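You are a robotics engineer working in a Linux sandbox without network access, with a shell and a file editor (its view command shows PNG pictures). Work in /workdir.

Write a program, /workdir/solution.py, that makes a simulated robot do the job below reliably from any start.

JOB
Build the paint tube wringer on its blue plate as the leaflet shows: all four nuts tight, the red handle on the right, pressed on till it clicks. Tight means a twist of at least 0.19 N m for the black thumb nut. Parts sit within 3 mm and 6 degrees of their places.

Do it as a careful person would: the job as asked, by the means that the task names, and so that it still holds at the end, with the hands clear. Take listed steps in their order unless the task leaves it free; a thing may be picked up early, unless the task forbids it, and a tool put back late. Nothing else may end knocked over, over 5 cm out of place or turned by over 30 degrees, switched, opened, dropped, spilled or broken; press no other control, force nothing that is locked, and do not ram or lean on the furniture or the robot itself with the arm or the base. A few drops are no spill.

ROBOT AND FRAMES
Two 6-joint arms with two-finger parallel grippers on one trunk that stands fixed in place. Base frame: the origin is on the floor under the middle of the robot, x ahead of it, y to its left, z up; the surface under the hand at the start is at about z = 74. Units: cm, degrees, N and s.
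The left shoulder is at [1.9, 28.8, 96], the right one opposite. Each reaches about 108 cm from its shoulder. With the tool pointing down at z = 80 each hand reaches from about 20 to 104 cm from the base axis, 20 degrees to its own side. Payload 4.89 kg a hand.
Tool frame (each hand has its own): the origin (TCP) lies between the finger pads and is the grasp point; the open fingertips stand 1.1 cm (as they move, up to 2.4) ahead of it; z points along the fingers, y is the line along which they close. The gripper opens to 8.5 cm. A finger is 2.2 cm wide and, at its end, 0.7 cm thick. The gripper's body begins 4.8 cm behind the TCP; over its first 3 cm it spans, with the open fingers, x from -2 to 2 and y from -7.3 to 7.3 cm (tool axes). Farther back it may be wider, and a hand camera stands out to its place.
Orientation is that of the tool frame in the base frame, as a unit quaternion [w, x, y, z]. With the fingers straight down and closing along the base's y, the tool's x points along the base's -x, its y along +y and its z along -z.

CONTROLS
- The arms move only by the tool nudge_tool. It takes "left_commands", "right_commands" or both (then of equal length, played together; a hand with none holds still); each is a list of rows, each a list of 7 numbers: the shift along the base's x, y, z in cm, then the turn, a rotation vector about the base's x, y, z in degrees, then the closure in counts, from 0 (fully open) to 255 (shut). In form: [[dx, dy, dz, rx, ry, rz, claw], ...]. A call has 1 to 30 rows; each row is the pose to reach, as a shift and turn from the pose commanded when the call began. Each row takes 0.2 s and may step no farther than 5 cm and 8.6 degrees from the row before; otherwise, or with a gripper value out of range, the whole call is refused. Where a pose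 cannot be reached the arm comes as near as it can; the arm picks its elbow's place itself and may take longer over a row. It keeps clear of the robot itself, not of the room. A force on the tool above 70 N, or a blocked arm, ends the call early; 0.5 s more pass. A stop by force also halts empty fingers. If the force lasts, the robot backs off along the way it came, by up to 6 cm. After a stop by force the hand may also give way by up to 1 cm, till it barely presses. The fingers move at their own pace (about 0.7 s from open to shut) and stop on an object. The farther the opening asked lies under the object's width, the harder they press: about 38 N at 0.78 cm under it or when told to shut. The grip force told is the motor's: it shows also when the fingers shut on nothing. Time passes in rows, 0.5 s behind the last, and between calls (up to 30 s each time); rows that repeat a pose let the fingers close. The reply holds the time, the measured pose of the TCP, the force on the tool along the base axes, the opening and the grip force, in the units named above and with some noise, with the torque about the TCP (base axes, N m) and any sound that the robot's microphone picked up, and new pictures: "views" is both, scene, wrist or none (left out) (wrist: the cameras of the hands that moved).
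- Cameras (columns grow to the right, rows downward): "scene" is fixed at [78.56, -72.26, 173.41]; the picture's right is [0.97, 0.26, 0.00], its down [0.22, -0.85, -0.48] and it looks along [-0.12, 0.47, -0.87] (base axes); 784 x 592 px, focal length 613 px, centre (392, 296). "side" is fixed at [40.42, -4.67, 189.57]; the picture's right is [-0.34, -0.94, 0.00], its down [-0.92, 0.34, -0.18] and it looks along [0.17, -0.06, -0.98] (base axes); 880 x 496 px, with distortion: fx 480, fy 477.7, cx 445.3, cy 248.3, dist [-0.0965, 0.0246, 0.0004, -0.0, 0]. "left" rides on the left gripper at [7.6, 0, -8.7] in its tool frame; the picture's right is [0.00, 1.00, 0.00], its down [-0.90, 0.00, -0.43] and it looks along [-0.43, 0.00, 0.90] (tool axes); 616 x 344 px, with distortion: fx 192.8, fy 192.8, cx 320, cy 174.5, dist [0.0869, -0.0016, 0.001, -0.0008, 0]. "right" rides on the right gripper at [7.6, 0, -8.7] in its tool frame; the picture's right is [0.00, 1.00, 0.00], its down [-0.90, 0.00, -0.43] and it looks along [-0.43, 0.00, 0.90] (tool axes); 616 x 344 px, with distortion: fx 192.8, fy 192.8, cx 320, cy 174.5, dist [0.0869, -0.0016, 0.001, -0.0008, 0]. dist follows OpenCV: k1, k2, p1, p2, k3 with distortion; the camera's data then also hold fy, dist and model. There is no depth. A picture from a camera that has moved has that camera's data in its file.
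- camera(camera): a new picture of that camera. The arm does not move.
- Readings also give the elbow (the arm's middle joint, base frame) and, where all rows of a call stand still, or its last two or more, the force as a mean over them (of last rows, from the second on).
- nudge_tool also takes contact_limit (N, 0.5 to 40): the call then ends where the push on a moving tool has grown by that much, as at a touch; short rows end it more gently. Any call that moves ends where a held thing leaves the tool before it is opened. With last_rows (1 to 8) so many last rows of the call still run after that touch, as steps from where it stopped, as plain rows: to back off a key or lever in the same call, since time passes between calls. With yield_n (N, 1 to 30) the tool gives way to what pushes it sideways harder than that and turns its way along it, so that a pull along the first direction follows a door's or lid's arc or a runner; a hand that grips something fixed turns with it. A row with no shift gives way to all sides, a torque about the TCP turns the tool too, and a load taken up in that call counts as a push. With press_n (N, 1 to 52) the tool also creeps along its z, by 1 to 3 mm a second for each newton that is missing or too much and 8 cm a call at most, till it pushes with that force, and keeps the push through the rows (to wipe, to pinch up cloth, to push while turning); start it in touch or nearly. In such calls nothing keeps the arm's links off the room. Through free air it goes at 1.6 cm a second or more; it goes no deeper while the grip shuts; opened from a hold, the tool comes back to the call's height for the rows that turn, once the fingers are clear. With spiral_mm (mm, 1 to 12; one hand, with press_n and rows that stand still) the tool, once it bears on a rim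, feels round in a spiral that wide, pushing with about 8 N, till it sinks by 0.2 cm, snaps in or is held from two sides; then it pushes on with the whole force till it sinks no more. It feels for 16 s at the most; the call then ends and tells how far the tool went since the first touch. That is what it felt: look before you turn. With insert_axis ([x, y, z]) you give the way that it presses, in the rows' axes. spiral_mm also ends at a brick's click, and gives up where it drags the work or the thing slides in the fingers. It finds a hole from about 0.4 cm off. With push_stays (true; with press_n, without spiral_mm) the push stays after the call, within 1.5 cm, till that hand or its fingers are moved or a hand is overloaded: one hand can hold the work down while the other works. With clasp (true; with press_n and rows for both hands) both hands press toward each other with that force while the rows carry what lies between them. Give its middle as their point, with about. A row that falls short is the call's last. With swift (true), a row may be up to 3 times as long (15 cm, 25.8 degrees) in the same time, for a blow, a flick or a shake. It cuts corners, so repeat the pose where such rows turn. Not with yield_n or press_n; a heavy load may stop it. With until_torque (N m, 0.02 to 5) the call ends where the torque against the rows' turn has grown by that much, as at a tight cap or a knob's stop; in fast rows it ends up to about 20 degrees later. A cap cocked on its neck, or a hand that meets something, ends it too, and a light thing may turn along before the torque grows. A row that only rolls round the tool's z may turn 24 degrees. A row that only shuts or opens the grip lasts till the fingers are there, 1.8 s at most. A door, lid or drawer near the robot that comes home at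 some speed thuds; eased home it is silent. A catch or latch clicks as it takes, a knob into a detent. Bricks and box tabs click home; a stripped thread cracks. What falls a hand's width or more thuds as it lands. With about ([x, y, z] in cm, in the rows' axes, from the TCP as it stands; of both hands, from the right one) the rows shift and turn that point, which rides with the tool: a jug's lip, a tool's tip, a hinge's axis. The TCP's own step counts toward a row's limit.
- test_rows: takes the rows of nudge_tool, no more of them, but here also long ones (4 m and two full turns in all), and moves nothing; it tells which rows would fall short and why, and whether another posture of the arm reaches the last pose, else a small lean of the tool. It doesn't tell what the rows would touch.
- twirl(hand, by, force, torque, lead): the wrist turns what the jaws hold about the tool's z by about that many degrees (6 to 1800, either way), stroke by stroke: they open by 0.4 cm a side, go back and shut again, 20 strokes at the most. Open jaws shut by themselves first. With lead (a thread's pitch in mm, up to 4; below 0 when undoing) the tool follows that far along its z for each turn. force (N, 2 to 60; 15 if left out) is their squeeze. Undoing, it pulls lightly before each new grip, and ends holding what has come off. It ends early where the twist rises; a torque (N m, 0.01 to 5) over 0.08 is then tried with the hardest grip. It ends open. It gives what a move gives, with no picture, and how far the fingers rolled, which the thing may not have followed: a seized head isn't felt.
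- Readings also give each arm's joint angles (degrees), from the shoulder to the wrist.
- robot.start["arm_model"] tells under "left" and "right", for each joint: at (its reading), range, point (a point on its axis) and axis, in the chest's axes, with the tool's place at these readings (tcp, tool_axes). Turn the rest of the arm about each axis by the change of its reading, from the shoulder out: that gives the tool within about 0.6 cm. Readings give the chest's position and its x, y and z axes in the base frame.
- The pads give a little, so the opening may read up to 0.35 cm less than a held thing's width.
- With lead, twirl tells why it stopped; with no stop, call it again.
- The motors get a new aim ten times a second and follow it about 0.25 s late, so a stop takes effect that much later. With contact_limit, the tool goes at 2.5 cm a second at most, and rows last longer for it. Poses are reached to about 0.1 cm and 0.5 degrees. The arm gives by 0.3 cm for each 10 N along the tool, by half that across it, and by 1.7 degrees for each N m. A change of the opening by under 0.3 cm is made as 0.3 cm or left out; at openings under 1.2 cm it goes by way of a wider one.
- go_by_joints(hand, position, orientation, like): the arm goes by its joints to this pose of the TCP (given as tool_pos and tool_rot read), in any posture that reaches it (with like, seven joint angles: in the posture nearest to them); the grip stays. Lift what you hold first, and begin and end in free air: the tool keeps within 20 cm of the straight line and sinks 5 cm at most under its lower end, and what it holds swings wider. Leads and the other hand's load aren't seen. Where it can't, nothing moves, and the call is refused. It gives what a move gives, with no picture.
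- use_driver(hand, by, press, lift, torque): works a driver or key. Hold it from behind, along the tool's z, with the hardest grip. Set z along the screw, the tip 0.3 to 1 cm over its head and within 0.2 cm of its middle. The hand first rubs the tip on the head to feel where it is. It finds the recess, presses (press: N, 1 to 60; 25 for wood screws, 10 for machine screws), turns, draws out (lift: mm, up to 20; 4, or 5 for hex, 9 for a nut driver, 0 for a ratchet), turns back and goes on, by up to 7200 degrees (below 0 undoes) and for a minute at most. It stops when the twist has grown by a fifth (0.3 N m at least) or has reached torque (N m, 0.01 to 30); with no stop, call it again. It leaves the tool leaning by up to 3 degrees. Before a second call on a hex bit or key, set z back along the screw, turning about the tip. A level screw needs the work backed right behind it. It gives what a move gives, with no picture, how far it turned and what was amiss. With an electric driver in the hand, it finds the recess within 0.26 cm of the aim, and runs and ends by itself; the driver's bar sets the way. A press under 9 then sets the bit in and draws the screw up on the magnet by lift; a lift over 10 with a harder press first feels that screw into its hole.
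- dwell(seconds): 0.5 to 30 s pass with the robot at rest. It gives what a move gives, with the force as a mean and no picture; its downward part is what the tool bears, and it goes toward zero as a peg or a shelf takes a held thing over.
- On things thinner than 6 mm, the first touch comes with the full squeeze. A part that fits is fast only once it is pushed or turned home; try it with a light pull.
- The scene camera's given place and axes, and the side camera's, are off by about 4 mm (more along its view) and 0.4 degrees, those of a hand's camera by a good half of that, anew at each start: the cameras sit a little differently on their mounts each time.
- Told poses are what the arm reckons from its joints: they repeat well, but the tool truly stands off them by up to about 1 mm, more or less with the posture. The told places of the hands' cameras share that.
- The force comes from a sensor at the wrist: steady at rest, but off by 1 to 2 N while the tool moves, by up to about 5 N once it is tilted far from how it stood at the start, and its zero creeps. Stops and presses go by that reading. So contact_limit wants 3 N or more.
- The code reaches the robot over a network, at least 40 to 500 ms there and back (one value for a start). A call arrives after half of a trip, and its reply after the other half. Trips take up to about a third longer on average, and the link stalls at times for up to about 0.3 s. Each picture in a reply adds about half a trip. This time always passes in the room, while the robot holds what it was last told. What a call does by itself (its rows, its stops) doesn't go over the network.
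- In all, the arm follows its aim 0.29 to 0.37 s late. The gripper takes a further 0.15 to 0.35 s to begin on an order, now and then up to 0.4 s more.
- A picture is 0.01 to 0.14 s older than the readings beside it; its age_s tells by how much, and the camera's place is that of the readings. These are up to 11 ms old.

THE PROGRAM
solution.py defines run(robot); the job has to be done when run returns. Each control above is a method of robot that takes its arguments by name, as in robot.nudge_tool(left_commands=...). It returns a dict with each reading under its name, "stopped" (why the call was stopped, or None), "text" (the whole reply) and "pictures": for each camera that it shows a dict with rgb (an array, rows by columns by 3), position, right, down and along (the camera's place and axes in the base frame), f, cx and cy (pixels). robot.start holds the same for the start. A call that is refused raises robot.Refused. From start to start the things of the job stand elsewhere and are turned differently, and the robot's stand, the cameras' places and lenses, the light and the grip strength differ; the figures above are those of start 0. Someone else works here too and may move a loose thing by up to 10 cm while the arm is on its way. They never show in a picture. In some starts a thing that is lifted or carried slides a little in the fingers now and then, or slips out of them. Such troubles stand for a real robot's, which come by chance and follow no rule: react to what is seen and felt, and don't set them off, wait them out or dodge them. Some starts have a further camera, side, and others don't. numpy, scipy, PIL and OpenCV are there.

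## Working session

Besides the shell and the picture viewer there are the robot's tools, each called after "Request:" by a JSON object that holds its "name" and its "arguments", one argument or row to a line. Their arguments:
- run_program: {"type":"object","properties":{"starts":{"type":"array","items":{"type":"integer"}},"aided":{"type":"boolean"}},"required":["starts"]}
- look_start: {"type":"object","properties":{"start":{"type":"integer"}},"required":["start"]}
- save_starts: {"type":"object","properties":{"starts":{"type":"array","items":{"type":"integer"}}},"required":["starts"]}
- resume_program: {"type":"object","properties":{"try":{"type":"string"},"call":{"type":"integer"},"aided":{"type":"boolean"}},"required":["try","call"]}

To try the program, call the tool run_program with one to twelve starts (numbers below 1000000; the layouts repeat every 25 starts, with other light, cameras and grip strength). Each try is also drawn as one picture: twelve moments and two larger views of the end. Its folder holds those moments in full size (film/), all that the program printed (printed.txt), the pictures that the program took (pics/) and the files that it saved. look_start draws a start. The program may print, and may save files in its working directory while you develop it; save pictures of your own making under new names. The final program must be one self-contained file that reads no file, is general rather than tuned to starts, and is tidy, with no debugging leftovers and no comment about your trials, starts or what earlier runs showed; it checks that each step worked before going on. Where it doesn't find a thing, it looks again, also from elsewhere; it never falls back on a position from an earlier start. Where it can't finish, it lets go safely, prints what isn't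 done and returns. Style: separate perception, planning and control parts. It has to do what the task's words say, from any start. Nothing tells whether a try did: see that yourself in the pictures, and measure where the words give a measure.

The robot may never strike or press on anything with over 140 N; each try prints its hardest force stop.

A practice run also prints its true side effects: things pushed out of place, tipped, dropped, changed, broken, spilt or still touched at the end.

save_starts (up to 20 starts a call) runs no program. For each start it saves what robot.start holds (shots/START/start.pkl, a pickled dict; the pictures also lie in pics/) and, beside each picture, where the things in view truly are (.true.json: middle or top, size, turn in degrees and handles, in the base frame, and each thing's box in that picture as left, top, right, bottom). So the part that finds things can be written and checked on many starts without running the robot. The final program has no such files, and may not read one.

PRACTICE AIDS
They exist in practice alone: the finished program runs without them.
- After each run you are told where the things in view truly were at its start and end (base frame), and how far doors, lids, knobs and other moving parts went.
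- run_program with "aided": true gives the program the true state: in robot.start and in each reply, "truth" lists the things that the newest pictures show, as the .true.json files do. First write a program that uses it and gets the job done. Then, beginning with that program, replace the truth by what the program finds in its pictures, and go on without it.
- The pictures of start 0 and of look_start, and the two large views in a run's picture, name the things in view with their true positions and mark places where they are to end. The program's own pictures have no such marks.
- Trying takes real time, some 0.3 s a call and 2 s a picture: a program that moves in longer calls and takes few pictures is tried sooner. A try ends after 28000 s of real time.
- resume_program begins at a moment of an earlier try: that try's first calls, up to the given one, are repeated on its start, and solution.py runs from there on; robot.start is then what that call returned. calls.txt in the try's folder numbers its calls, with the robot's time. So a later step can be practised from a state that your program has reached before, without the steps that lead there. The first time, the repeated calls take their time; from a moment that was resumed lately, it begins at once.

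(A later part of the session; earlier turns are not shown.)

Request:
{"name": "run_program", "arguments": {
  "starts": [104,110,111,112,113,114,115,116,117,118],
  "aided": true
}}

```text
start 104: the program ran to its end; ended at 1755 s after 533 calls; force stops 0; side effects: none; picture: runs/020_start104/film.png
truly, at the start (base frame, cm): wringer cheek middle [94.8, -7.0, 77.1], turned -173.0 degrees; bronze bearing block middle [74.0, 9.8, 74.7], turned 76.0 degrees; black spacer block middle [69.5, -19.6, 75.2], turned 169.0 degrees; white bearing block middle [95.9, 7.2, 74.7], turned -39.0 degrees; red bridge bar middle [64.5, -28.9, 76.1], turned -82.0 degrees; wringer cheek middle [85.6, 2.2, 77.1], turned 122.0 degrees; bronze bearing block middle [75.8, 2.5, 74.7], turned -13.0 degrees; black spacer block middle [82.7, 18.2, 75.2], turned -6.0 degrees; white bearing block middle [68.7, -6.1, 74.7], turned 118.0 degrees; red bridge bar middle [65.1, -33.6, 76.1], turned -82.0 degrees; silver roller middle [89.8, -38.3, 76.7], turned -176.0 degrees; gold roller middle [95.1, -36.3, 76.7], turned 164.0 degrees; black thumb nut middle [63.1, -47.5, 75.4], turned -96.0 degrees; black thumb nut middle [68.9, -36.8, 75.4], turned 27.0 degrees; black thumb nut middle [62.7, -52.3, 74.6], turned -108.0 degrees; black thumb nut middle [77.2, -43.0, 74.6], turned -173.0 degrees
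truly, at the end (base frame, cm): wringer cheek middle [83.5, -13.6, 77.9], turned -90.0 degrees; bronze bearing block middle [83.5, -24.3, 76.3], turned 90.0 degrees; black spacer block middle [87.1, -19.0, 76.2], turned -83.0 degrees; white bearing block middle [95.9, 7.2, 74.7], turned -39.0 degrees; red bridge bar middle [64.5, -28.9, 76.1], turned -82.0 degrees; wringer cheek middle [83.5, -24.3, 77.9], turned 91.0 degrees; bronze bearing block middle [83.5, -13.6, 76.3], turned -90.0 degrees; black spacer block middle [82.7, 18.2, 75.2], turned -6.0 degrees; white bearing block middle [68.7, -6.1, 74.7], turned 118.0 degrees; red bridge bar middle [65.1, -33.6, 76.1], turned -82.0 degrees; silver roller middle [83.5, -19.0, 77.1], turned -179.0 degrees; gold roller middle [95.1, -36.3, 76.7], turned -171.0 degrees; black thumb nut middle [63.1, -47.5, 75.4], turned -96.0 degrees; black thumb nut middle [68.9, -36.8, 75.4], turned 27.0 degrees; black thumb nut middle [62.7, -52.3, 74.6], turned -108.0 degrees; black thumb nut middle [77.2, -43.0, 74.6], turned -173.0 degrees
(drop cheek)
cheek: it has slipped out of the fingers
bronze block: it is no longer where it was
(drop bronze block)
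bronze block: it has slipped out of the fingers
(drop black spacer)
black spacer: it has slipped out of the fingers
black spacer: it lies where the fingers cannot take it
black spacer: it lies where the fingers cannot take it
black spacer: it lies where the fingers cannot take it
black spacer: it lies where the fingers cannot take it
black spacer: it lies where the fingers cannot take it
black spacer: it lies where the fingers cannot take it
black spacer: it lies where the fingers cannot take it
black spacer: it lies where the fingers cannot take it
black spacer: it lies where the fingers cannot take it
black spacer: it lies where the fingers cannot take it
black spacer: it lies where the fingers cannot take it
black spacer: it lies where the fingers cannot take it
black spacer: it lies where the fingers cannot take it
black spacer: it lies where the fingers cannot take it
black spacer: it lies where the fingers cannot take it
black spacer: it lies where the fingers cannot take it
black spacer: it lies where the fingers cannot take it
black spacer: it lies where the fingers cannot take it
black spacer: it lies where the fingers cannot take it
Stopped: the black spacer could not be fitted. Not done: black spacer, black spacer, gold roller, white block, white block, red bar, red bar, thumb nut, thumb nut, thumb nut, thumb nut, red handle
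calls 533 time 1755.3 cpu 549

start 110: the program ran to its end; ended at 3429 s after 1233 calls; force stops 0; side effects: none; picture: runs/020_start110/film.png
truly, at the start (base frame, cm): wringer cheek middle [66.1, 21.2, 77.1], turned -31.0 degrees; bronze bearing block middle [79.1, 19.8, 74.7], turned -167.0 degrees; black spacer block middle [91.9, 23.1, 75.2], turned 102.0 degrees; white bearing block middle [77.6, 33.6, 74.7], turned -25.0 degrees; red bridge bar middle [69.4, -26.1, 76.1], turned -104.0 degrees; wringer cheek middle [81.3, 12.3, 77.1], turned 109.0 degrees; bronze bearing block middle [64.6, 4.1, 74.7], turned -105.0 degrees; black spacer block middle [62.8, -2.2, 75.2], turned 92.0 degrees; white bearing block middle [84.8, -11.9, 74.7], turned -146.0 degrees; red bridge bar middle [68.2, -30.8, 76.1], turned -104.0 degrees; silver roller middle [81.7, -27.3, 76.7], turned 152.0 degrees; gold roller middle [87.3, -28.4, 76.7], turned 132.0 degrees; black thumb nut middle [52.9, -25.9, 74.6], turned -166.0 degrees; black thumb nut middle [69.6, -37.0, 75.4], turned -104.0 degrees; black thumb nut middle [64.5, -39.9, 75.4], turned 156.0 degrees; black thumb nut middle [68.3, -42.3, 75.4], turned -104.0 degrees
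truly, at the end (base frame, cm): wringer cheek middle [73.5, -14.3, 77.9], turned 90.0 degrees; bronze bearing block middle [73.5, -14.3, 76.3], turned 90.0 degrees; black spacer block middle [73.5, -14.3, 78.3], turned 90.0 degrees; white bearing block middle [73.5, -14.3, 80.3], turned -90.0 degrees; red bridge bar middle [73.5, -3.7, 81.6], turned -90.0 degrees; wringer cheek middle [73.5, -3.7, 77.9], turned -90.0 degrees; bronze bearing block middle [73.5, -3.8, 76.3], turned -90.0 degrees; black spacer block middle [73.5, -3.7, 78.3], turned 90.0 degrees; white bearing block middle [73.5, -3.8, 80.3], turned -90.0 degrees; red bridge bar middle [73.6, -14.3, 81.6], turned -90.0 degrees; silver roller middle [73.5, -9.2, 77.1], turned 0.0 degrees; gold roller middle [73.5, -9.9, 79.6], turned 4.0 degrees; black thumb nut middle [76.1, -3.7, 82.7], turned 147.0 degrees; black thumb nut middle [76.1, -14.3, 82.7], turned -143.0 degrees; black thumb nut middle [70.9, -3.7, 82.7], turned 143.0 degrees; black thumb nut middle [70.9, -14.3, 82.7], turned -8.0 degrees
(drop cheek)
cheek: it has slipped out of the fingers
(drop cheek)
cheek: it has slipped out of the fingers
(drop bronze block)
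bronze block: it has slipped out of the fingers
(drop silver roller)
silver roller: it has slipped out of the fingers
(drop red bar)
red bar: it has slipped out of the fingers
(drop red bar)
red bar: it has slipped out of the fingers
(drop thumb nut)
thumb nut: it has slipped out of the fingers
(drop thumb nut)
thumb nut: it has slipped out of the fingers
thumb nut: there is no clear way for the arm
(drop thumb nut)
thumb nut: it has slipped out of the fingers
(drop red handle)
red handle: it has slipped out of the fingers
red handle: the fingers did not close on it as they should
red handle: the fingers did not close on it as they should
red handle: the fingers did not close on it as they should
red handle: the fingers did not close on it as they should
red handle: the fingers did not close on it as they should
red handle: the fingers did not close on it as they should
red handle: the fingers did not close on it as they should
red handle: the fingers did not close on it as they should
The wringer is built.
calls 1233 time 3429.0 cpu 390

start 111: the program ran to its end; ended at 2964 s after 967 calls; force stops 0; side effects: none; picture: runs/020_start111/film.png
truly, at the start (base frame, cm): wringer cheek middle [74.3, 8.1, 77.1], turned -108.0 degrees; bronze bearing block middle [78.4, -7.4, 74.7], turned 110.0 degrees; black spacer block middle [47.3, 11.4, 75.2], turned 49.0 degrees; white bearing block middle [57.1, -17.5, 74.7], turned -147.0 degrees; red bridge bar middle [49.2, -26.9, 76.1], turned -90.0 degrees; wringer cheek middle [69.4, 0.3, 77.1], turned -111.0 degrees; bronze bearing block middle [77.3, -18.4, 74.7], turned 160.0 degrees; black spacer block middle [41.1, -2.4, 75.2], turned 147.0 degrees; white bearing block middle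 [57.6, -2.4, 74.7], turned 120.0 degrees; red bridge bar middle [49.2, -31.7, 76.1], turned -90.0 degrees; silver roller middle [74.7, -41.7, 76.7], turned 155.0 degrees; gold roller middle [80.3, -42.5, 76.7], turned 135.0 degrees; black thumb nut middle [61.1, -39.6, 74.6], turned 105.0 degrees; black thumb nut middle [52.0, -37.4, 75.4], turned -90.0 degrees; black thumb nut middle [46.5, -45.0, 75.4], turned 40.0 degrees; black thumb nut middle [52.6, -44.3, 75.4], turned 83.0 degrees
truly, at the end (base frame, cm): wringer cheek middle [68.5, -24.3, 77.9], turned -90.0 degrees; bronze bearing block middle [68.5, -24.3, 76.3], turned 90.0 degrees; black spacer block middle [68.5, -24.3, 78.3], turned 90.0 degrees; white bearing block middle [68.6, -13.7, 80.3], turned -90.0 degrees; red bridge bar middle [68.5, -13.6, 81.6], turned -90.0 degrees; wringer cheek middle [68.5, -13.7, 77.9], turned -90.0 degrees; bronze bearing block middle [68.5, -13.7, 76.3], turned 90.0 degrees; black spacer block middle [68.6, -13.7, 78.3], turned 90.0 degrees; white bearing block middle [68.5, -24.3, 80.3], turned 90.0 degrees; red bridge bar middle [68.6, -24.3, 81.6], turned -90.0 degrees; silver roller middle [68.5, -19.0, 77.1], turned 0.0 degrees; gold roller middle [68.6, -19.8, 79.6], turned 20.0 degrees; black thumb nut middle [71.1, -13.7, 82.7], turned 90.0 degrees; black thumb nut middle [71.1, -24.3, 82.7], turned -85.0 degrees; black thumb nut middle [65.9, -24.3, 82.7], turned 44.0 degrees; black thumb nut middle [65.9, -13.7, 82.7], turned 73.0 degrees
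(drop cheek)
cheek: it has slipped out of the fingers
cheek: it has slipped out of the fingers
bronze block: it is no longer where it was
(drop silver roller)
silver roller: it has slipped out of the fingers
(drop black spacer)
black spacer: it has slipped out of the fingers
(drop black spacer)
black spacer: it has slipped out of the fingers
(drop gold roller)
gold roller: it has slipped out of the fingers
(drop white block)
white block: it has slipped out of the fingers
white block: it has slipped out of the fingers
white block: it has slipped out of the fingers
(drop white block)
white block: it has slipped out of the fingers
(drop red bar)
red bar: it has slipped out of the fingers
(drop red bar)
red bar: it has slipped out of the fingers
(drop thumb nut)
thumb nut: it has slipped out of the fingers
thumb nut: it did not run down its stud
(drop thumb nut)
thumb nut: it has slipped out of the fingers
The wringer is built.
calls 967 time 2964.3 cpu 315

start 112: the program ran to its end; ended at 4665 s after 1333 calls; force stops 0; side effects: none; picture: runs/020_start112/film.png
truly, at the start (base frame, cm): wringer cheek middle [91.3, -24.7, 77.1], turned -21.0 degrees; bronze bearing block middle [86.4, -8.3, 74.7], turned 49.0 degrees; black spacer block middle [60.4, -14.7, 75.2], turned 28.0 degrees; white bearing block middle [74.3, -7.8, 74.7], turned 84.0 degrees; red bridge bar middle [72.0, -41.5, 76.1], turned -90.0 degrees; wringer cheek middle [91.4, 13.2, 77.1], turned -122.0 degrees; bronze bearing block middle [59.0, 10.4, 74.7], turned 152.0 degrees; black spacer block middle [85.6, -2.0, 75.2], turned -63.0 degrees; white bearing block middle [78.9, 7.7, 74.7], turned -116.0 degrees; red bridge bar middle [72.0, -46.3, 76.1], turned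 -90.0 degrees; silver roller middle [82.9, -42.8, 76.7], turned 135.0 degrees; gold roller middle [87.9, -45.5, 76.7], turned 115.0 degrees; black thumb nut middle [59.2, -45.3, 74.6], turned 77.0 degrees; black thumb nut middle [73.9, -50.1, 75.4], turned 144.0 degrees; black thumb nut middle [53.9, -43.8, 74.6], turned 101.0 degrees; black thumb nut middle [74.8, -57.5, 75.4], turned -90.0 degrees
truly, at the end (base frame, cm): wringer cheek middle [78.5, -18.7, 77.9], turned 90.0 degrees; bronze bearing block middle [78.5, -18.7, 76.3], turned -91.0 degrees; black spacer block middle [78.5, -18.7, 78.3], turned 90.0 degrees; white bearing block middle [78.5, -18.7, 80.3], turned 90.0 degrees; red bridge bar middle [78.5, -18.8, 81.6], turned -90.0 degrees; wringer cheek middle [78.5, -29.4, 77.9], turned -90.0 degrees; bronze bearing block middle [78.5, -29.3, 76.3], turned 90.0 degrees; black spacer block middle [78.5, -29.3, 78.3], turned -90.0 degrees; white bearing block middle [78.5, -29.4, 80.3], turned -90.0 degrees; red bridge bar middle [78.4, -29.3, 81.6], turned -90.0 degrees; silver roller middle [78.5, -24.1, 77.1], turned 10.0 degrees; gold roller middle [78.4, -24.8, 79.6], turned 0.0 degrees; black thumb nut middle [81.1, -29.3, 82.7], turned 71.0 degrees; black thumb nut middle [81.1, -18.7, 82.7], turned -135.0 degrees; black thumb nut middle [75.9, -18.7, 82.7], turned -3.0 degrees; black thumb nut middle [75.9, -29.3, 82.7], turned -85.0 degrees
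cheek: it lies where the fingers cannot take it
cheek: it lies where the fingers cannot take it
cheek: it lies where the fingers cannot take it
cheek: it lies where the fingers cannot take it
cheek: it lies where the fingers cannot take it
cheek: it lies where the fingers cannot take it
cheek: it lies where the fingers cannot take it
cheek: it lies where the fingers cannot take it
cheek: it lies where the fingers cannot take it
cheek: it lies where the fingers cannot take it
cheek: it lies where the fingers cannot take it
cheek: it lies where the fingers cannot take it
cheek: it lies where the fingers cannot take it
cheek: it has slipped out of the fingers
cheek: it has slipped out of the fingers
cheek: the right arm fell short (stopped in row 3 (right hand): the held thing left the tool; the commanded pose is now the measured one)
(drop cheek)
cheek: it has slipped out of the fingers
(drop bronze block)
bronze block: it has slipped out of the fingers
(drop silver roller)
silver roller: it has slipped out of the fingers
(drop gold roller)
gold roller: it has slipped out of the fingers
(drop red bar)
red bar: it has slipped out of the fingers
thumb nut: it did not run down its stud
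(drop thumb nut)
thumb nut: it has slipped out of the fingers
(drop thumb nut)
thumb nut: it has slipped out of the fingers
The wringer is built.
calls 1333 time 4664.9 cpu 1466

start 113: the program ran to its end; ended at 3022 s after 852 calls; force stops 0; side effects: none; picture: runs/020_start113/film.png
truly, at the start (base frame, cm): wringer cheek middle [78.9, 15.1, 77.1], turned 115.0 degrees; bronze bearing block middle [85.4, 8.9, 74.7], turned -41.0 degrees; black spacer block middle [71.7, 14.3, 75.2], turned -76.0 degrees; white bearing block middle [85.6, 1.8, 74.7], turned -161.0 degrees; red bridge bar middle [68.4, -26.4, 76.1], turned -92.0 degrees; wringer cheek middle [62.5, 2.4, 77.1], turned -41.0 degrees; bronze bearing block middle [91.7, 27.3, 74.7], turned -141.0 degrees; black spacer block middle [74.9, 30.6, 75.2], turned -124.0 degrees; white bearing block middle [57.3, 15.1, 74.7], turned 130.0 degrees; red bridge bar middle [68.2, -31.2, 76.1], turned -92.0 degrees; silver roller middle [79.7, -30.2, 76.7], turned 146.0 degrees; gold roller middle [85.1, -31.9, 76.7], turned 126.0 degrees; black thumb nut middle [59.6, -24.1, 74.6], turned -96.0 degrees; black thumb nut middle [70.9, -37.0, 75.4], turned -92.0 degrees; black thumb nut middle [58.6, -45.6, 74.6], turned 146.0 degrees; black thumb nut middle [70.7, -42.5, 75.4], turned -92.0 degrees
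truly, at the end (base frame, cm): wringer cheek middle [73.5, -14.3, 77.9], turned 90.0 degrees; bronze bearing block middle [73.5, -3.7, 76.3], turned -90.0 degrees; black spacer block middle [73.5, -3.7, 78.3], turned -90.0 degrees; white bearing block middle [73.5, -3.7, 80.3], turned 90.0 degrees; red bridge bar middle [73.5, -3.7, 81.6], turned -90.0 degrees; wringer cheek middle [73.5, -3.7, 77.9], turned 90.0 degrees; bronze bearing block middle [73.5, -14.3, 76.3], turned -90.0 degrees; black spacer block middle [73.5, -14.4, 78.3], turned -90.0 degrees; white bearing block middle [73.5, -14.3, 80.3], turned 90.0 degrees; red bridge bar middle [73.5, -14.3, 81.6], turned -90.0 degrees; silver roller middle [73.5, -9.1, 77.1], turned 180.0 degrees; gold roller middle [73.5, -10.0, 79.6], turned 0.0 degrees; black thumb nut middle [76.1, -3.7, 82.7], turned -100.0 degrees; black thumb nut middle [76.1, -14.3, 82.7], turned -97.0 degrees; black thumb nut middle [70.9, -14.3, 82.7], turned 36.0 degrees; black thumb nut middle [70.9, -3.7, 82.7], turned -93.0 degrees
(drop cheek)
cheek: it has slipped out of the fingers
black spacer: it has slipped out of the fingers
(drop gold roller)
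gold roller: it has slipped out of the fingers
(drop white block)
white block: it has slipped out of the fingers
(drop red bar)
red bar: it has slipped out of the fingers
thumb nut: it did not run down its stud
(drop thumb nut)
thumb nut: it has slipped out of the fingers
(drop thumb nut)
thumb nut: it has slipped out of the fingers
(drop red handle)
red handle: it has slipped out of the fingers
The wringer is built.
calls 852 time 3021.6 cpu 233

start 114: the program ran to its end; ended at 2690 s after 862 calls; force stops 0; side effects: none; picture: runs/020_start114/film.png
truly, at the start (base frame, cm): wringer cheek middle [69.3, 17.0, 77.1], turned 107.0 degrees; bronze bearing block middle [61.1, -3.0, 74.7], turned 135.0 degrees; black spacer block middle [66.8, 28.3, 75.2], turned 64.0 degrees; white bearing block middle [52.3, -8.4, 74.7], turned 140.0 degrees; red bridge bar middle [67.0, -26.5, 76.1], turned -90.0 degrees; wringer cheek middle [92.6, 21.0, 77.1], turned -132.0 degrees; bronze bearing block middle [72.2, 7.1, 74.7], turned -47.0 degrees; black spacer block middle [83.8, -1.7, 75.2], turned -167.0 degrees; white bearing block middle [59.8, -10.7, 74.7], turned 60.0 degrees; red bridge bar middle [67.0, -31.3, 76.1], turned -90.0 degrees; silver roller middle [76.2, -32.5, 76.7], turned 158.0 degrees; gold roller middle [81.8, -32.9, 76.7], turned 138.0 degrees; black thumb nut middle [48.8, -26.2, 74.6], turned 12.0 degrees; black thumb nut middle [67.2, -34.6, 75.4], turned 1.0 degrees; black thumb nut middle [54.8, -41.8, 74.6], turned 81.0 degrees; black thumb nut middle [69.8, -42.5, 75.4], turned -90.0 degrees
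truly, at the end (base frame, cm): wringer cheek middle [73.4, -3.7, 77.9], turned 90.0 degrees; bronze bearing block middle [73.6, -14.3, 76.3], turned 90.0 degrees; black spacer block middle [73.5, -14.3, 78.3], turned 90.0 degrees; white bearing block middle [73.5, -14.3, 80.3], turned 90.0 degrees; red bridge bar middle [73.6, -3.8, 81.6], turned -90.0 degrees; wringer cheek middle [73.6, -14.3, 77.9], turned -90.0 degrees; bronze bearing block middle [73.5, -3.7, 76.3], turned -90.0 degrees; black spacer block middle [73.5, -3.7, 78.3], turned 90.0 degrees; white bearing block middle [73.4, -3.7, 80.3], turned 90.0 degrees; red bridge bar middle [73.6, -14.3, 81.6], turned -90.0 degrees; silver roller middle [73.5, -9.2, 77.1], turned 17.0 degrees; gold roller middle [73.5, -9.8, 79.6], turned 0.0 degrees; black thumb nut middle [76.1, -14.3, 82.7], turned -9.0 degrees; black thumb nut middle [76.1, -3.7, 82.7], turned -66.0 degrees; black thumb nut middle [70.9, -14.3, 82.7], turned 99.0 degrees; black thumb nut middle [70.9, -3.7, 82.7], turned 70.0 degrees
cheek: it has slipped out of the fingers
silver roller: it has slipped out of the fingers
(drop black spacer)
black spacer: it has slipped out of the fingers
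(drop gold roller)
gold roller: it has slipped out of the fingers
(drop white block)
white block: it has slipped out of the fingers
(drop thumb nut)
thumb nut: it has slipped out of the fingers
(drop thumb nut)
thumb nut: it has slipped out of the fingers
(drop thumb nut)
thumb nut: it has slipped out of the fingers
(drop red handle)
red handle: it has slipped out of the fingers
The wringer is built.
calls 862 time 2689.5 cpu 231

start 115: the program ran to its end; ended at 5279 s after 1918 calls; force stops 0; side effects: none; picture: runs/020_start115/film.png
truly, at the start (base frame, cm): wringer cheek middle [84.9, -19.7, 77.1], turned 176.0 degrees; bronze bearing block middle [72.7, 25.1, 74.7], turned 172.0 degrees; black spacer block middle [67.1, 7.0, 75.2], turned 151.0 degrees; white bearing block middle [85.7, 12.8, 74.7], turned -110.0 degrees; red bridge bar middle [58.3, -26.1, 76.1], turned -99.0 degrees; wringer cheek middle [68.5, 14.4, 77.1], turned -91.0 degrees; bronze bearing block middle [66.5, 21.5, 74.7], turned 43.0 degrees; black spacer block middle [85.5, -1.0, 75.2], turned -78.0 degrees; white bearing block middle [73.4, 7.6, 74.7], turned -90.0 degrees; red bridge bar middle [57.6, -30.8, 76.1], turned -99.0 degrees; silver roller middle [78.8, -34.2, 76.7], turned 176.0 degrees; gold roller middle [84.3, -33.0, 76.7], turned 156.0 degrees; black thumb nut middle [51.7, -36.9, 75.4], turned -72.0 degrees; black thumb nut middle [56.6, -35.6, 75.4], turned 141.0 degrees; black thumb nut middle [53.1, -41.5, 75.4], turned -99.0 degrees; black thumb nut middle [60.5, -45.4, 75.1], turned -109.0 degrees
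truly, at the end (base frame, cm): wringer cheek middle [73.6, -3.7, 77.9], turned -89.0 degrees; bronze bearing block middle [73.5, -14.3, 76.3], turned -90.0 degrees; black spacer block middle [73.5, -14.3, 78.3], turned -90.0 degrees; white bearing block middle [73.5, -14.3, 80.3], turned -90.0 degrees; red bridge bar middle [73.5, -3.8, 81.6], turned -91.0 degrees; wringer cheek middle [73.5, -14.3, 77.9], turned -90.0 degrees; black spacer block middle [73.5, -3.7, 78.3], turned -89.0 degrees; white bearing block middle [73.5, -3.7, 80.3], turned -89.0 degrees; red bridge bar middle [73.5, -14.3, 81.6], turned -90.0 degrees; silver roller middle [73.6, -9.0, 77.1], turned -11.0 degrees; gold roller middle [73.5, -7.9, 79.6], turned -178.0 degrees; black thumb nut middle [76.1, -14.3, 82.7], turned -71.0 degrees; black thumb nut middle [76.1, -3.7, 82.7], turned 171.0 degrees; black thumb nut middle [70.9, -3.7, 82.7], turned -100.0 degrees; black thumb nut middle [70.9, -14.3, 82.7], turned -143.0 degrees; red winding handle middle [57.1, -14.0, 74.9], turned 90.0 degrees
(drop cheek)
cheek: it has slipped out of the fingers
(drop bronze block)
bronze block: it has slipped out of the fingers
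(drop bronze block)
bronze block: it has slipped out of the fingers
(drop black spacer)
black spacer: it has slipped out of the fingers
(drop white block)
white block: it has slipped out of the fingers
(drop white block)
white block: it has slipped out of the fingers
(drop red bar)
red bar: it has slipped out of the fingers
(drop thumb nut)
thumb nut: it has slipped out of the fingers
red handle: it did not click onto the shaft
red handle: it did not click onto the shaft
red handle: it did not click onto the shaft
red handle: it did not click onto the shaft
red handle: it did not click onto the shaft
red handle: it did not click onto the shaft
red handle: it did not click onto the shaft
red handle: it did not click onto the shaft
red handle: it did not click onto the shaft
red handle: it did not click onto the shaft
red handle: it did not click onto the shaft
red handle: it did not click onto the shaft
red handle: it did not click onto the shaft
red handle: it did not click onto the shaft
red handle: it did not click onto the shaft
red handle: it did not click onto the shaft
red handle: it did not click onto the shaft
Stopped: the red handle could not be fitted. Not done: red handle
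calls 1918 time 5279.2 cpu 837

start 116: the program ran to its end; ended at 3234 s after 955 calls; force stops 0; side effects: none; picture: runs/020_start116/film.png
truly, at the start (base frame, cm): wringer cheek middle [72.1, -0.6, 77.1], turned -8.0 degrees; bronze bearing block middle [85.1, -19.6, 74.7], turned 34.0 degrees; black spacer block middle [57.7, -24.0, 75.2], turned 66.0 degrees; white bearing block middle [58.1, -6.7, 74.7], turned 121.0 degrees; red bridge bar middle [69.6, -46.0, 76.1], turned -99.0 degrees; wringer cheek middle [82.2, 0.2, 77.1], turned -42.0 degrees; bronze bearing block middle [79.5, -7.0, 74.7], turned 104.0 degrees; black spacer block middle [68.5, -8.7, 75.2], turned -89.0 degrees; white bearing block middle [70.5, 16.8, 74.7], turned -43.0 degrees; red bridge bar middle [68.9, -50.8, 76.1], turned -99.0 degrees; silver roller middle [79.1, -43.9, 76.7], turned 152.0 degrees; gold roller middle [84.7, -45.0, 76.7], turned 132.0 degrees; black thumb nut middle [54.5, -47.9, 74.6], turned -106.0 degrees; black thumb nut middle [70.8, -56.8, 75.4], turned -99.0 degrees; black thumb nut middle [56.2, -60.0, 74.6], turned -15.0 degrees; black thumb nut middle [65.7, -58.7, 75.4], turned 70.0 degrees
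truly, at the end (base frame, cm): wringer cheek middle [73.6, -18.7, 77.9], turned -90.0 degrees; bronze bearing block middle [73.6, -18.7, 76.3], turned 89.0 degrees; black spacer block middle [73.5, -18.7, 78.3], turned 90.0 degrees; white bearing block middle [73.5, -18.7, 80.3], turned 90.0 degrees; red bridge bar middle [73.6, -18.7, 81.6], turned -90.0 degrees; wringer cheek middle [73.4, -29.4, 77.9], turned -90.0 degrees; bronze bearing block middle [73.5, -29.3, 76.3], turned 90.0 degrees; black spacer block middle [73.5, -29.3, 78.3], turned 90.0 degrees; white bearing block middle [73.5, -29.4, 80.3], turned -90.0 degrees; red bridge bar middle [73.6, -29.3, 81.6], turned -90.0 degrees; silver roller middle [73.5, -24.0, 77.1], turned 179.0 degrees; gold roller middle [73.5, -24.8, 79.6], turned 79.0 degrees; black thumb nut middle [76.1, -18.7, 82.7], turned -89.0 degrees; black thumb nut middle [76.1, -29.3, 82.7], turned -89.0 degrees; black thumb nut middle [70.9, -29.3, 82.7], turned 43.0 degrees; black thumb nut middle [70.9, -18.7, 82.7], turned 75.0 degrees
(drop cheek)
cheek: it has slipped out of the fingers
(drop cheek)
cheek: it has slipped out of the fingers
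(drop bronze block)
bronze block: it has slipped out of the fingers
silver roller: it has slipped out of the fingers
(drop silver roller)
silver roller: it has slipped out of the fingers
(drop black spacer)
black spacer: it has slipped out of the fingers
(drop white block)
white block: it has slipped out of the fingers
white block: it has slipped out of the fingers
(drop red bar)
red bar: it has slipped out of the fingers
(drop thumb nut)
thumb nut: it has slipped out of the fingers
The wringer is built.
calls 955 time 3233.3 cpu 344

start 117: the program ran to its end; ended at 2857 s after 831 calls; force stops 0; side effects: none; picture: runs/020_start117/film.png
truly, at the start (base frame, cm): wringer cheek middle [74.0, 12.6, 77.1], turned -53.0 degrees; bronze bearing block middle [60.2, 12.7, 74.7], turned 119.0 degrees; black spacer block middle [53.7, 3.5, 75.2], turned 139.0 degrees; white bearing block middle [72.5, 5.8, 74.7], turned 52.0 degrees; red bridge bar middle [64.9, -26.1, 76.1], turned -87.0 degrees; wringer cheek middle [61.3, -7.0, 77.1], turned 156.0 degrees; bronze bearing block middle [84.1, 7.3, 74.7], turned 179.0 degrees; black spacer block middle [79.1, 4.6, 75.2], turned 23.0 degrees; white bearing block middle [67.2, 27.3, 74.7], turned 65.0 degrees; red bridge bar middle [65.2, -30.9, 76.1], turned -87.0 degrees; silver roller middle [80.0, -28.2, 76.7], turned 162.0 degrees; gold roller middle [85.7, -28.4, 76.7], turned 142.0 degrees; black thumb nut middle [44.0, -26.2, 74.6], turned -153.0 degrees; black thumb nut middle [68.3, -36.4, 75.4], turned -87.0 degrees; black thumb nut middle [64.4, -43.1, 75.4], turned 80.0 degrees; black thumb nut middle [77.5, -38.3, 74.6], turned 33.0 degrees
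truly, at the end (base frame, cm): wringer cheek middle [73.5, -14.3, 77.9], turned 90.0 degrees; bronze bearing block middle [73.5, -14.3, 76.3], turned 90.0 degrees; black spacer block middle [73.5, -14.3, 78.3], turned 90.0 degrees; white bearing block middle [73.4, -3.7, 80.3], turned 90.0 degrees; red bridge bar middle [73.6, -3.7, 81.6], turned 90.0 degrees; wringer cheek middle [73.5, -3.7, 77.9], turned -90.0 degrees; bronze bearing block middle [73.4, -3.7, 76.3], turned 90.0 degrees; black spacer block middle [73.4, -3.6, 78.3], turned -90.0 degrees; white bearing block middle [73.5, -14.2, 80.3], turned 90.0 degrees; red bridge bar middle [73.5, -14.3, 81.6], turned -90.0 degrees; silver roller middle [73.5, -9.1, 77.1], turned -180.0 degrees; gold roller middle [73.4, -9.9, 79.6], turned -180.0 degrees; black thumb nut middle [70.9, -3.7, 82.7], turned 178.0 degrees; black thumb nut middle [76.1, -3.7, 82.7], turned -90.0 degrees; black thumb nut middle [70.9, -14.3, 82.7], turned 73.0 degrees; black thumb nut middle [76.1, -14.3, 82.7], turned -90.0 degrees
(drop cheek)
cheek: it has slipped out of the fingers
(drop silver roller)
silver roller: it has slipped out of the fingers
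(drop gold roller)
gold roller: it has slipped out of the fingers
(drop white block)
white block: it has slipped out of the fingers
(drop red bar)
red bar: it has slipped out of the fingers
thumb nut: it did not run down its stud
(drop thumb nut)
thumb nut: it has slipped out of the fingers
(drop thumb nut)
thumb nut: it has slipped out of the fingers
The wringer is built.
calls 831 time 2857.2 cpu 257

start 118: the program ran to its end; ended at 3802 s after 1182 calls; force stops 0; side effects: none; picture: runs/020_start118/film.png
truly, at the start (base frame, cm): wringer cheek middle [80.0, -3.0, 77.1], turned -23.0 degrees; bronze bearing block middle [90.2, -11.7, 74.7], turned 147.0 degrees; black spacer block middle [74.6, -4.6, 75.2], turned 93.0 degrees; white bearing block middle [68.9, 3.4, 74.7], turned 65.0 degrees; red bridge bar middle [72.5, -40.9, 76.1], turned -92.0 degrees; wringer cheek middle [88.7, -1.2, 77.1], turned -90.0 degrees; bronze bearing block middle [88.0, -20.0, 74.7], turned -17.0 degrees; black spacer block middle [75.6, 8.1, 75.2], turned -147.0 degrees; white bearing block middle [87.3, 13.0, 74.7], turned -126.0 degrees; red bridge bar middle [72.3, -45.7, 76.1], turned -92.0 degrees; silver roller middle [84.0, -36.5, 76.7], turned 126.0 degrees; gold roller middle [88.5, -39.9, 76.7], turned 106.0 degrees; black thumb nut middle [56.8, -34.8, 74.6], turned 176.0 degrees; black thumb nut middle [74.8, -51.5, 75.4], turned -92.0 degrees; black thumb nut middle [57.3, -41.4, 74.6], turned -72.0 degrees; black thumb nut middle [76.2, -59.4, 75.4], turned -172.0 degrees
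truly, at the end (base frame, cm): wringer cheek middle [78.5, -13.7, 77.9], turned 90.0 degrees; bronze bearing block middle [78.5, -24.3, 76.3], turned 90.0 degrees; black spacer block middle [78.5, -13.7, 78.3], turned -90.0 degrees; white bearing block middle [78.5, -13.7, 80.3], turned 90.0 degrees; red bridge bar middle [78.5, -13.7, 81.6], turned -90.0 degrees; wringer cheek middle [78.5, -24.3, 77.9], turned -90.0 degrees; bronze bearing block middle [78.6, -13.7, 76.3], turned -90.0 degrees; black spacer block middle [78.5, -24.3, 78.3], turned -90.0 degrees; white bearing block middle [78.5, -24.3, 80.3], turned -91.0 degrees; red bridge bar middle [78.5, -24.4, 81.6], turned -90.0 degrees; silver roller middle [78.5, -19.1, 77.1], turned 33.0 degrees; gold roller middle [78.5, -19.8, 79.6], turned -180.0 degrees; black thumb nut middle [81.1, -13.7, 82.7], turned -177.0 degrees; black thumb nut middle [75.9, -13.7, 82.7], turned -88.0 degrees; black thumb nut middle [81.1, -24.3, 82.7], turned -78.0 degrees; black thumb nut middle [75.9, -24.3, 82.7], turned -176.0 degrees
cheek: it has slipped out of the fingers
(drop cheek)
cheek: it has slipped out of the fingers
bronze block: it is no longer where it was
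(drop bronze block)
bronze block: it has slipped out of the fingers
silver roller: it has slipped out of the fingers
(drop black spacer)
black spacer: it has slipped out of the fingers
(drop gold roller)
gold roller: it has slipped out of the fingers
gold roller: the fingers met something on their way to it
gold roller: the fingers met something on their way to it
gold roller: it has slipped out of the fingers
gold roller: the fingers met something on their way to it
gold roller: the fingers met something on their way to it
gold roller: the fingers met something on their way to it
white block: it has slipped out of the fingers
(drop red bar)
red bar: it has slipped out of the fingers
thumb nut: it did not run down its stud
(drop thumb nut)
thumb nut: it has slipped out of the fingers
(drop red handle)
red handle: it has slipped out of the fingers
The wringer is built.
calls 1182 time 3801.4 cpu 378
```

```bash
cd /workdir; grep -n "gold roller" runs/020_start115/trace.txt | cut -c1-220 | head; echo; grep -n "= locate cheek\|grasp_\|TROUBLE" runs/020_start112/trace.txt | cut -c1-200 | head -70 | awk 'NR<=10 || NR>=60'
```

```text
56:      gold roller [ 84.04 -32.18  76.64  -0.    -0.    20.75] tilt0 sc0.68 ev204 TRUE-[ 0.26 -0.82  0.06] tilt 90
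898:   = locate gold roller [  84.07  -32.23   76.52   -8.08   -6.21 -159.13] tilt3 sc0.66 ev107 TRUE-[ 0.23 -0.77  0.18] tilt 90 cpu9.2
904:   = seen_again gold roller [  84.19  -32.31   76.53   -8.04   -6.23 -158.73] tilt3 sc0.44 ev0 TRUE-[ 0.11 -0.69  0.17] tilt 90 cpu0.0
911:   = in_fingers gold roller d[ 0.01  0.02 -0.02] r[0.   0.92 0.28] hits0.31 TRUE-[ 0.27 -0.63  0.14] tilt 90 cpu0.0
917:   = in_fingers gold roller d[ 0.03 -0.02 -0.09] r[-0.    1.04 -0.22] hits0.46 TRUE-[-0.07  0.77 -0.01] tilt 94 cpu0.0
918:   = in_fingers gold roller d[ 0.03 -0.07 -0.42] r[0.02 2.37 0.23] hits0.42 TRUE-[-0.12  0.77  0.02] tilt 94 cpu0.0
919:   = in_fingers gold roller d[ 0.07 -0.05 -0.31] r[0.02 3.44 0.24] hits0.36 TRUE-[-0.1   0.81  0.48] tilt 94 cpu0.0
920:   = in_fingers gold roller d[-0.01  0.01  0.03] r[ 0.   -1.42  0.58] hits0.34 TRUE-[-0.04  0.73  1.17] tilt 94 cpu0.0
932:   = shown gold roller [73.53 -9.02 79.6  -0.    0.   -0.09] tilt0 sc0.50 ev1 TRUE-[-0.03  0.72  0.  ] tilt 90

71:   = locate cheek [ 91.38  13.16  77.33   0.     0.   148.18] tilt0 sc0.66 ev137 TRUE-[ 0.02  0.04 -0.23] tilt 0 cpu8.1
72:   = grasp_for_seat None cpu0.1
73:   = grasp_to_shift None cpu51.1
74:   = grasp_to_shift None cpu7.9
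75:   ! TROUBLE it lies where the fingers cannot take it
81:   = locate cheek [ 91.38  13.16  77.3    0.     0.   148.23] tilt0 sc0.67 ev150 TRUE-[ 0.02  0.04 -0.2 ] tilt 0 cpu8.5
82:   = grasp_for_seat None cpu0.1
83:   = grasp_to_shift None cpu51.9
84:   = grasp_to_shift None cpu7.6
85:   ! TROUBLE it lies where the fingers cannot take it
186:   ! TROUBLE it lies where the fingers cannot take it
192:   = locate cheek [ 91.37  13.17  77.3    0.     0.   -32.07] tilt0 sc0.67 ev152 TRUE-[ 0.03  0.03 -0.2 ] tilt 0 cpu7.2
193:   = grasp_for_seat None cpu0.1
194:   = grasp_to_shift None cpu2.2
195:   = grasp_to_shift None cpu1.3
196:   ! TROUBLE it lies where the fingers cannot take it
211:   = locate cheek [ 70.23 -15.9   76.58  -0.    -0.    23.29] tilt0 sc0.00 ev-0 TRUE-[21.07 -8.8   0.52] tilt 0 cpu3.9
225:   = locate cheek [  83.17  -29.68   81.18 -127.09  127.47    0.  ] tilt180 sc0.00 ev-0 TRUE-[ 8.13  4.98 -4.08] tilt 0 cpu3.8
240:   = locate cheek [ 91.27 -24.75  77.18   0.     0.    68.85] tilt0 sc0.67 ev250 TRUE-[ 0.03  0.05 -0.08] tilt 0 cpu7.6
241:   = grasp_for_seat [Grasp([  0.     0.     2.04 127.28 127.28   0.  ] w7.6 o8.5 seat1), [  91.27  -24.75   79.22  -33.03 -176.94   -0.  ]] cpu0.1
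256:   ! TROUBLE it has slipped out of the fingers
```

```bash
cd /workdir && for r in runs/01[2-9]_* runs/020_*; do [ -f $r/trace.txt ] && grep -m1 "= locate gold" $r/trace.txt | sed "s|^|${r:5} |" | awk '{print}' | cut -c1-150; done | sed -E 's/ +/ /g; s/= locate gold roller//' | awk '{print}' | tail -62
```

```text
012_start57  [ 86.58 -45.67 76.68 0. 0. 2.03] tilt0 sc0.72 ev137 TRUE-[-0.08 -0.83 0.02] tilt 90 cpu5.5
012_start58  [ 78.96 -37.41 76.73 -0.4 2.5 18.01] tilt0 sc0.68 ev108 TRUE-[ 0.24 -0.79 -0.03] tilt 90 cpu5.2
012_start66  [ 84.81 -44. 76.77 -1.81 -3.67 -1.18] tilt2 sc0.64 ev99 TRUE-[-0.11 -1. -0.07] tilt 90 cpu10.5
012_start68  [ 88.96 -39.19 76.83 22.84 87.88 -22.84] tilt0 sc0.68 ev110 TRUE-[-0.46 -0.71 -0.13] tilt 90 cpu10.8
012_start69  [ 88.5 -25.99 76.66 0.1 -0.46 25.75] tilt0 sc0.69 ev108 TRUE-[ 0.3 -0.81 0.04] tilt 90 cpu5.1
012_start70  [ 90.65 -43.22 76.72 3.39 -89.95 3.39] tilt0 sc0.69 ev116 TRUE-[-0.05 -0.88 -0.02] tilt 90 cpu5.2
012_start71  [ 82.32 -39.12 76.84 -1.52 4.55 -8.71] tilt2 sc0.60 ev65 TRUE-[-0.22 -0.88 -0.14] tilt 90 cpu10.1
012_start74  [ 89.99 -39.5 76.57 -15.02 89.09 15.02] tilt0 sc0.69 ev127 TRUE-[ 0.21 -0.8 0.13] tilt 90 cpu5.8
012_start75  [ 85.47 -33.65 76.89 15.57 89.02 -15.57] tilt0 sc0.65 ev94 TRUE-[-0.37 -0.75 -0.19] tilt 90 cpu10.1
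013_start76  [ 84.55 -33.52 76.79 1.16 0.19 -25.61] tilt1 sc0.65 ev96 TRUE-[-0.45 -0.78 -0.09] tilt 90 cpu12.6
013_start77  [ 86.19 -43.8 76.75 -1.01 -0.37 18.72] tilt1 sc0.68 ev122 TRUE-[ 0.21 -0.8 -0.05] tilt 90 cpu5.2
013_start78  [ 94. -42.61 76.72 11.63 -179.62 0. ] tilt0 sc0.69 ev108 TRUE-[-0. -0.89 -0.02] tilt 90 cpu5.8
013_start79  [ 94.83 -35.63 76.65 0.12 -0.46 30.54] tilt0 sc0.71 ev112 TRUE-[ 0.37 -0.77 0.05] tilt 90 cpu5.7
013_start80  [ 88.44 -36.12 76.69 0. -0. -12.1 ] tilt0 sc0.69 ev130 TRUE-[-0.24 -0.88 0.01] tilt 90 cpu5.7
013_start81  [ 82.36 -34.75 76.77 4.79 179.94 0. ] tilt0 sc0.70 ev122 TRUE-[-0.16 -0.85 -0.07] tilt 90 cpu6.0
013_start82  [ 86.62 -45.72 76.78 -0. -0. 2.29] tilt0 sc0.68 ev111 TRUE-[-0.02 -0.78 -0.08] tilt 90 cpu5.4
013_start83  [ 78.95 -37.4 76.69 -0.94 5.96 17.88] tilt0 sc0.71 ev128 TRUE-[ 0.25 -0.8 0.01] tilt 90 cpu6.0
014_start84  [ 82.25 -30.78 76.69 -0.17 2.42 7.83] tilt0 sc0.71 ev126 TRUE-[ 0.05 -0.82 0.01] tilt 90 cpu5.5
014_start85  [ 87.36 -27.52 76.67 -0.11 -4.58 -2.75] tilt0 sc0.69 ev114 TRUE-[-0.06 -0.88 0.03] tilt 90 cpu5.5
014_start86  [ 80.4 -41.66 76.74 -0.84 90. 0.84] tilt0 sc0.68 ev109 TRUE-[-0.1 -0.84 -0.04] tilt 90 cpu6.1
014_start87  [ 88.26 -44.7 76.8 -0.52 -2.86 -20.54] tilt0 sc0.66 ev86 TRUE-[-0.36 -0.8 -0.1 ] tilt 90 cpu11.2
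014_start88  [ 85.22 -31.11 76.77 0. -0. -9.88] tilt0 sc0.71 ev121 TRUE-[-0.22 -0.79 -0.07] tilt 90 cpu5.5
014_start89  [ 81.8 -32.05 76.56 0. -0. 4.07] tilt0 sc0.72 ev139 TRUE-[-0. -0.85 0.14] tilt 90 cpu5.6
014_start90  [ 84.07 -32.16 76.55 -0. -0. 20.6 ] tilt0 sc0.74 ev151 TRUE-[ 0.23 -0.84 0.15] tilt 90 cpu5.1
014_start91  [ 84.87 -44.21 76.68 1.55 89.99 -1.55] tilt0 sc0.74 ev150 TRUE-[-0.17 -0.79 0.02] tilt 90 cpu5.2
014_start92  [ 85.65 -27.48 76.77 6.43 -89.83 6.43] tilt0 sc0.66 ev93 TRUE-[ 0.05 -0.92 -0.07] tilt 90 cpu11.4
014_start93  [ 88.94 -39.19 76.81 -0. 0. -29.4 ] tilt0 sc0.67 ev110 TRUE-[-0.44 -0.71 -0.11] tilt 90 cpu11.6
014_start94  [ 88.39 -25.94 76.61 20.64 -88.27 20.64] tilt0 sc0.72 ev130 TRUE-[ 0.31 -0.86 0.09] tilt 90 cpu5.6
014_start95  [ 90.57 -43.22 76.81 3.73 -89.94 3.73] tilt0 sc0.68 ev108 TRUE-[ 0.03 -0.88 -0.11] tilt 90 cpu4.7
018_start100  [ 85.45 -33.68 76.73 -14.94 -89.1 -14.94] tilt0 sc0.70 ev136 TRUE-[-0.35 -0.72 -0.03] tilt 90 cpu4.9
018_start101  [ 84.5 -33.5 76.92 0.99 4.23 -26.26] tilt0 sc0.66 ev98 TRUE-[-0.4 -0.8 -0.22] tilt 90 cpu10.0
018_start77  [ 86.32 -43.89 76.72 -0.65 3.93 18.75] tilt0 sc0.67 ev113 TRUE-[ 0.08 -0.71 -0.02] tilt 90 cpu9.1
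018_start78  [ 94.06 -42.63 76.74 -0.22 3.08 8.3 ] tilt0 sc0.68 ev103 TRUE-[ 0.04 -0.77 -0.04] tilt 90 cpu10.5
018_start82  [ 86.55 -45.68 76.76 -0.1 4.49 2.44] tilt0 sc0.70 ev119 TRUE-[-0.05 -0.82 -0.06] tilt 90 cpu4.7
018_start96  [ 82.29 -39.19 76.79 6.96 89.8 -6.96] tilt0 sc0.67 ev100 TRUE-[-0.19 -0.81 -0.09] tilt 90 cpu9.3
018_start97  [ 88.82 -31.71 76.78 -6.78 179.87 -0. ] tilt0 sc0.67 ev103 TRUE-[-0.02 -0.89 -0.08] tilt 90 cpu9.5
018_start98  [ 95.57 -43.84 76.73 0.67 3.52 -21.53] tilt0 sc0.73 ev157 TRUE-[-0.27 -0.76 -0.03] tilt 90 cpu5.5
018_start99  [ 90. -39.49 76.63 30.55 -177.39 -0. ] tilt0 sc0.72 ev132 TRUE-[ 0.2 -0.81 0.07] tilt 90 cpu4.9
019_start102  [ 86.18 -43.84 76.66 14.83 -89.11 14.83] tilt0 sc0.69 ev126 TRUE-[ 0.22 -0.76 0.04] tilt 90 cpu5.3
019_start103  [ 94.02 -42.61 76.61 -6.51 89.83 6.51] tilt0 sc0.67 ev99 TRUE-[ 0.08 -0.79 0.09] tilt 90 cpu9.7
019_start105  [ 88.65 -36.33 76.62 0. -0. -13.1 ] tilt0 sc0.72 ev155 TRUE-[-0.25 -0.87 0.08] tilt 90 cpu4.7
019_start106  [ 82.42 -34.8 76.74 0. -0. -3.12] tilt0 sc0.70 ev118 TRUE-[-0.12 -0.8 -0.04] tilt 90 cpu5.0
019_start107  [ 86.55 -45.68 76.69 -0.08 4.82 1.98] tilt0 sc0.70 ev120 TRUE-[-0.05 -0.82 0.01] tilt 90 cpu5.4
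019_start108  [ 79.06 -37.44 76.76 14.13 -89.19 14.13] tilt0 sc0.68 ev109 TRUE-[ 0.14 -0.76 -0.06] tilt 90 cpu4.9
019_start109  [ 82.33 -30.68 76.79 0.11 -1.51 8.32] tilt0 sc0.67 ev100 TRUE-[-0.03 -0.92 -0.09] tilt 90 cpu10.3
019_start82  [ 86.55 -45.71 76.74 -0.11 5.06 2.41] tilt0 sc0.70 ev123 TRUE-[-0.05 -0.79 -0.04] tilt 90 cpu4.7
019_start97  [ 88.85 -31.68 76.74 0. 0. 4.17] tilt0 sc0.68 ev103 TRUE-[-0.05 -0.92 -0.04] tilt 90 cpu9.7
020_start110  [ 87.37 -27.46 76.64 0. -0. -2.38] tilt0 sc0.68 ev113 TRUE-[-0.07 -0.94 0.06] tilt 90 cpu10.7
020_start111  [ 80.42 -41.7 76.74 0.01 -1.66 0.94] tilt0 sc0.71 ev128 TRUE-[-0.12 -0.8 -0.04] tilt 90 cpu4.7
020_start112  [ 88.22 -44.69 76.83 -0.33 -1.8 -20.67] tilt0 sc0.69 ev111 TRUE-[-0.32 -0.81 -0.13] tilt 90 cpu5.4
020_start113  [ 85.24 -31.02 76.71 -14.42 -179.42 -0. ] tilt0 sc0.68 ev122 TRUE-[-0.14 -0.88 -0.01] tilt 90 cpu4.7
020_start114  [ 81.79 -32.07 76.55 0.54 -3.22 4.09] tilt0 sc0.71 ev132 TRUE-[ 0.01 -0.93 0.15] tilt 90 cpu4.6
020_start115  [ 84.07 -32.23 76.52 -8.08 -6.21 -159.13] tilt3 sc0.66 ev107 TRUE-[ 0.23 -0.77 0.18] tilt 90 cpu9.2
020_start116  [ 84.73 -44.15 76.71 -0.08 -3.95 -2.41] tilt0 sc0.68 ev119 TRUE-[-0.13 -0.85 -0.01] tilt 90 cpu9.7
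020_start117  [ 85.61 -27.41 76.66 0. 0. 7.26] tilt0 sc0.70 ev123 TRUE-[ 0.09 -0.99 0.04] tilt 90 cpu5.2
020_start118  [ 88.92 -39.15 76.68 44.85 174.32 0. ] tilt0 sc0.69 ev126 TRUE-[-0.42 -0.75 0.02] tilt 90 cpu6.2
```

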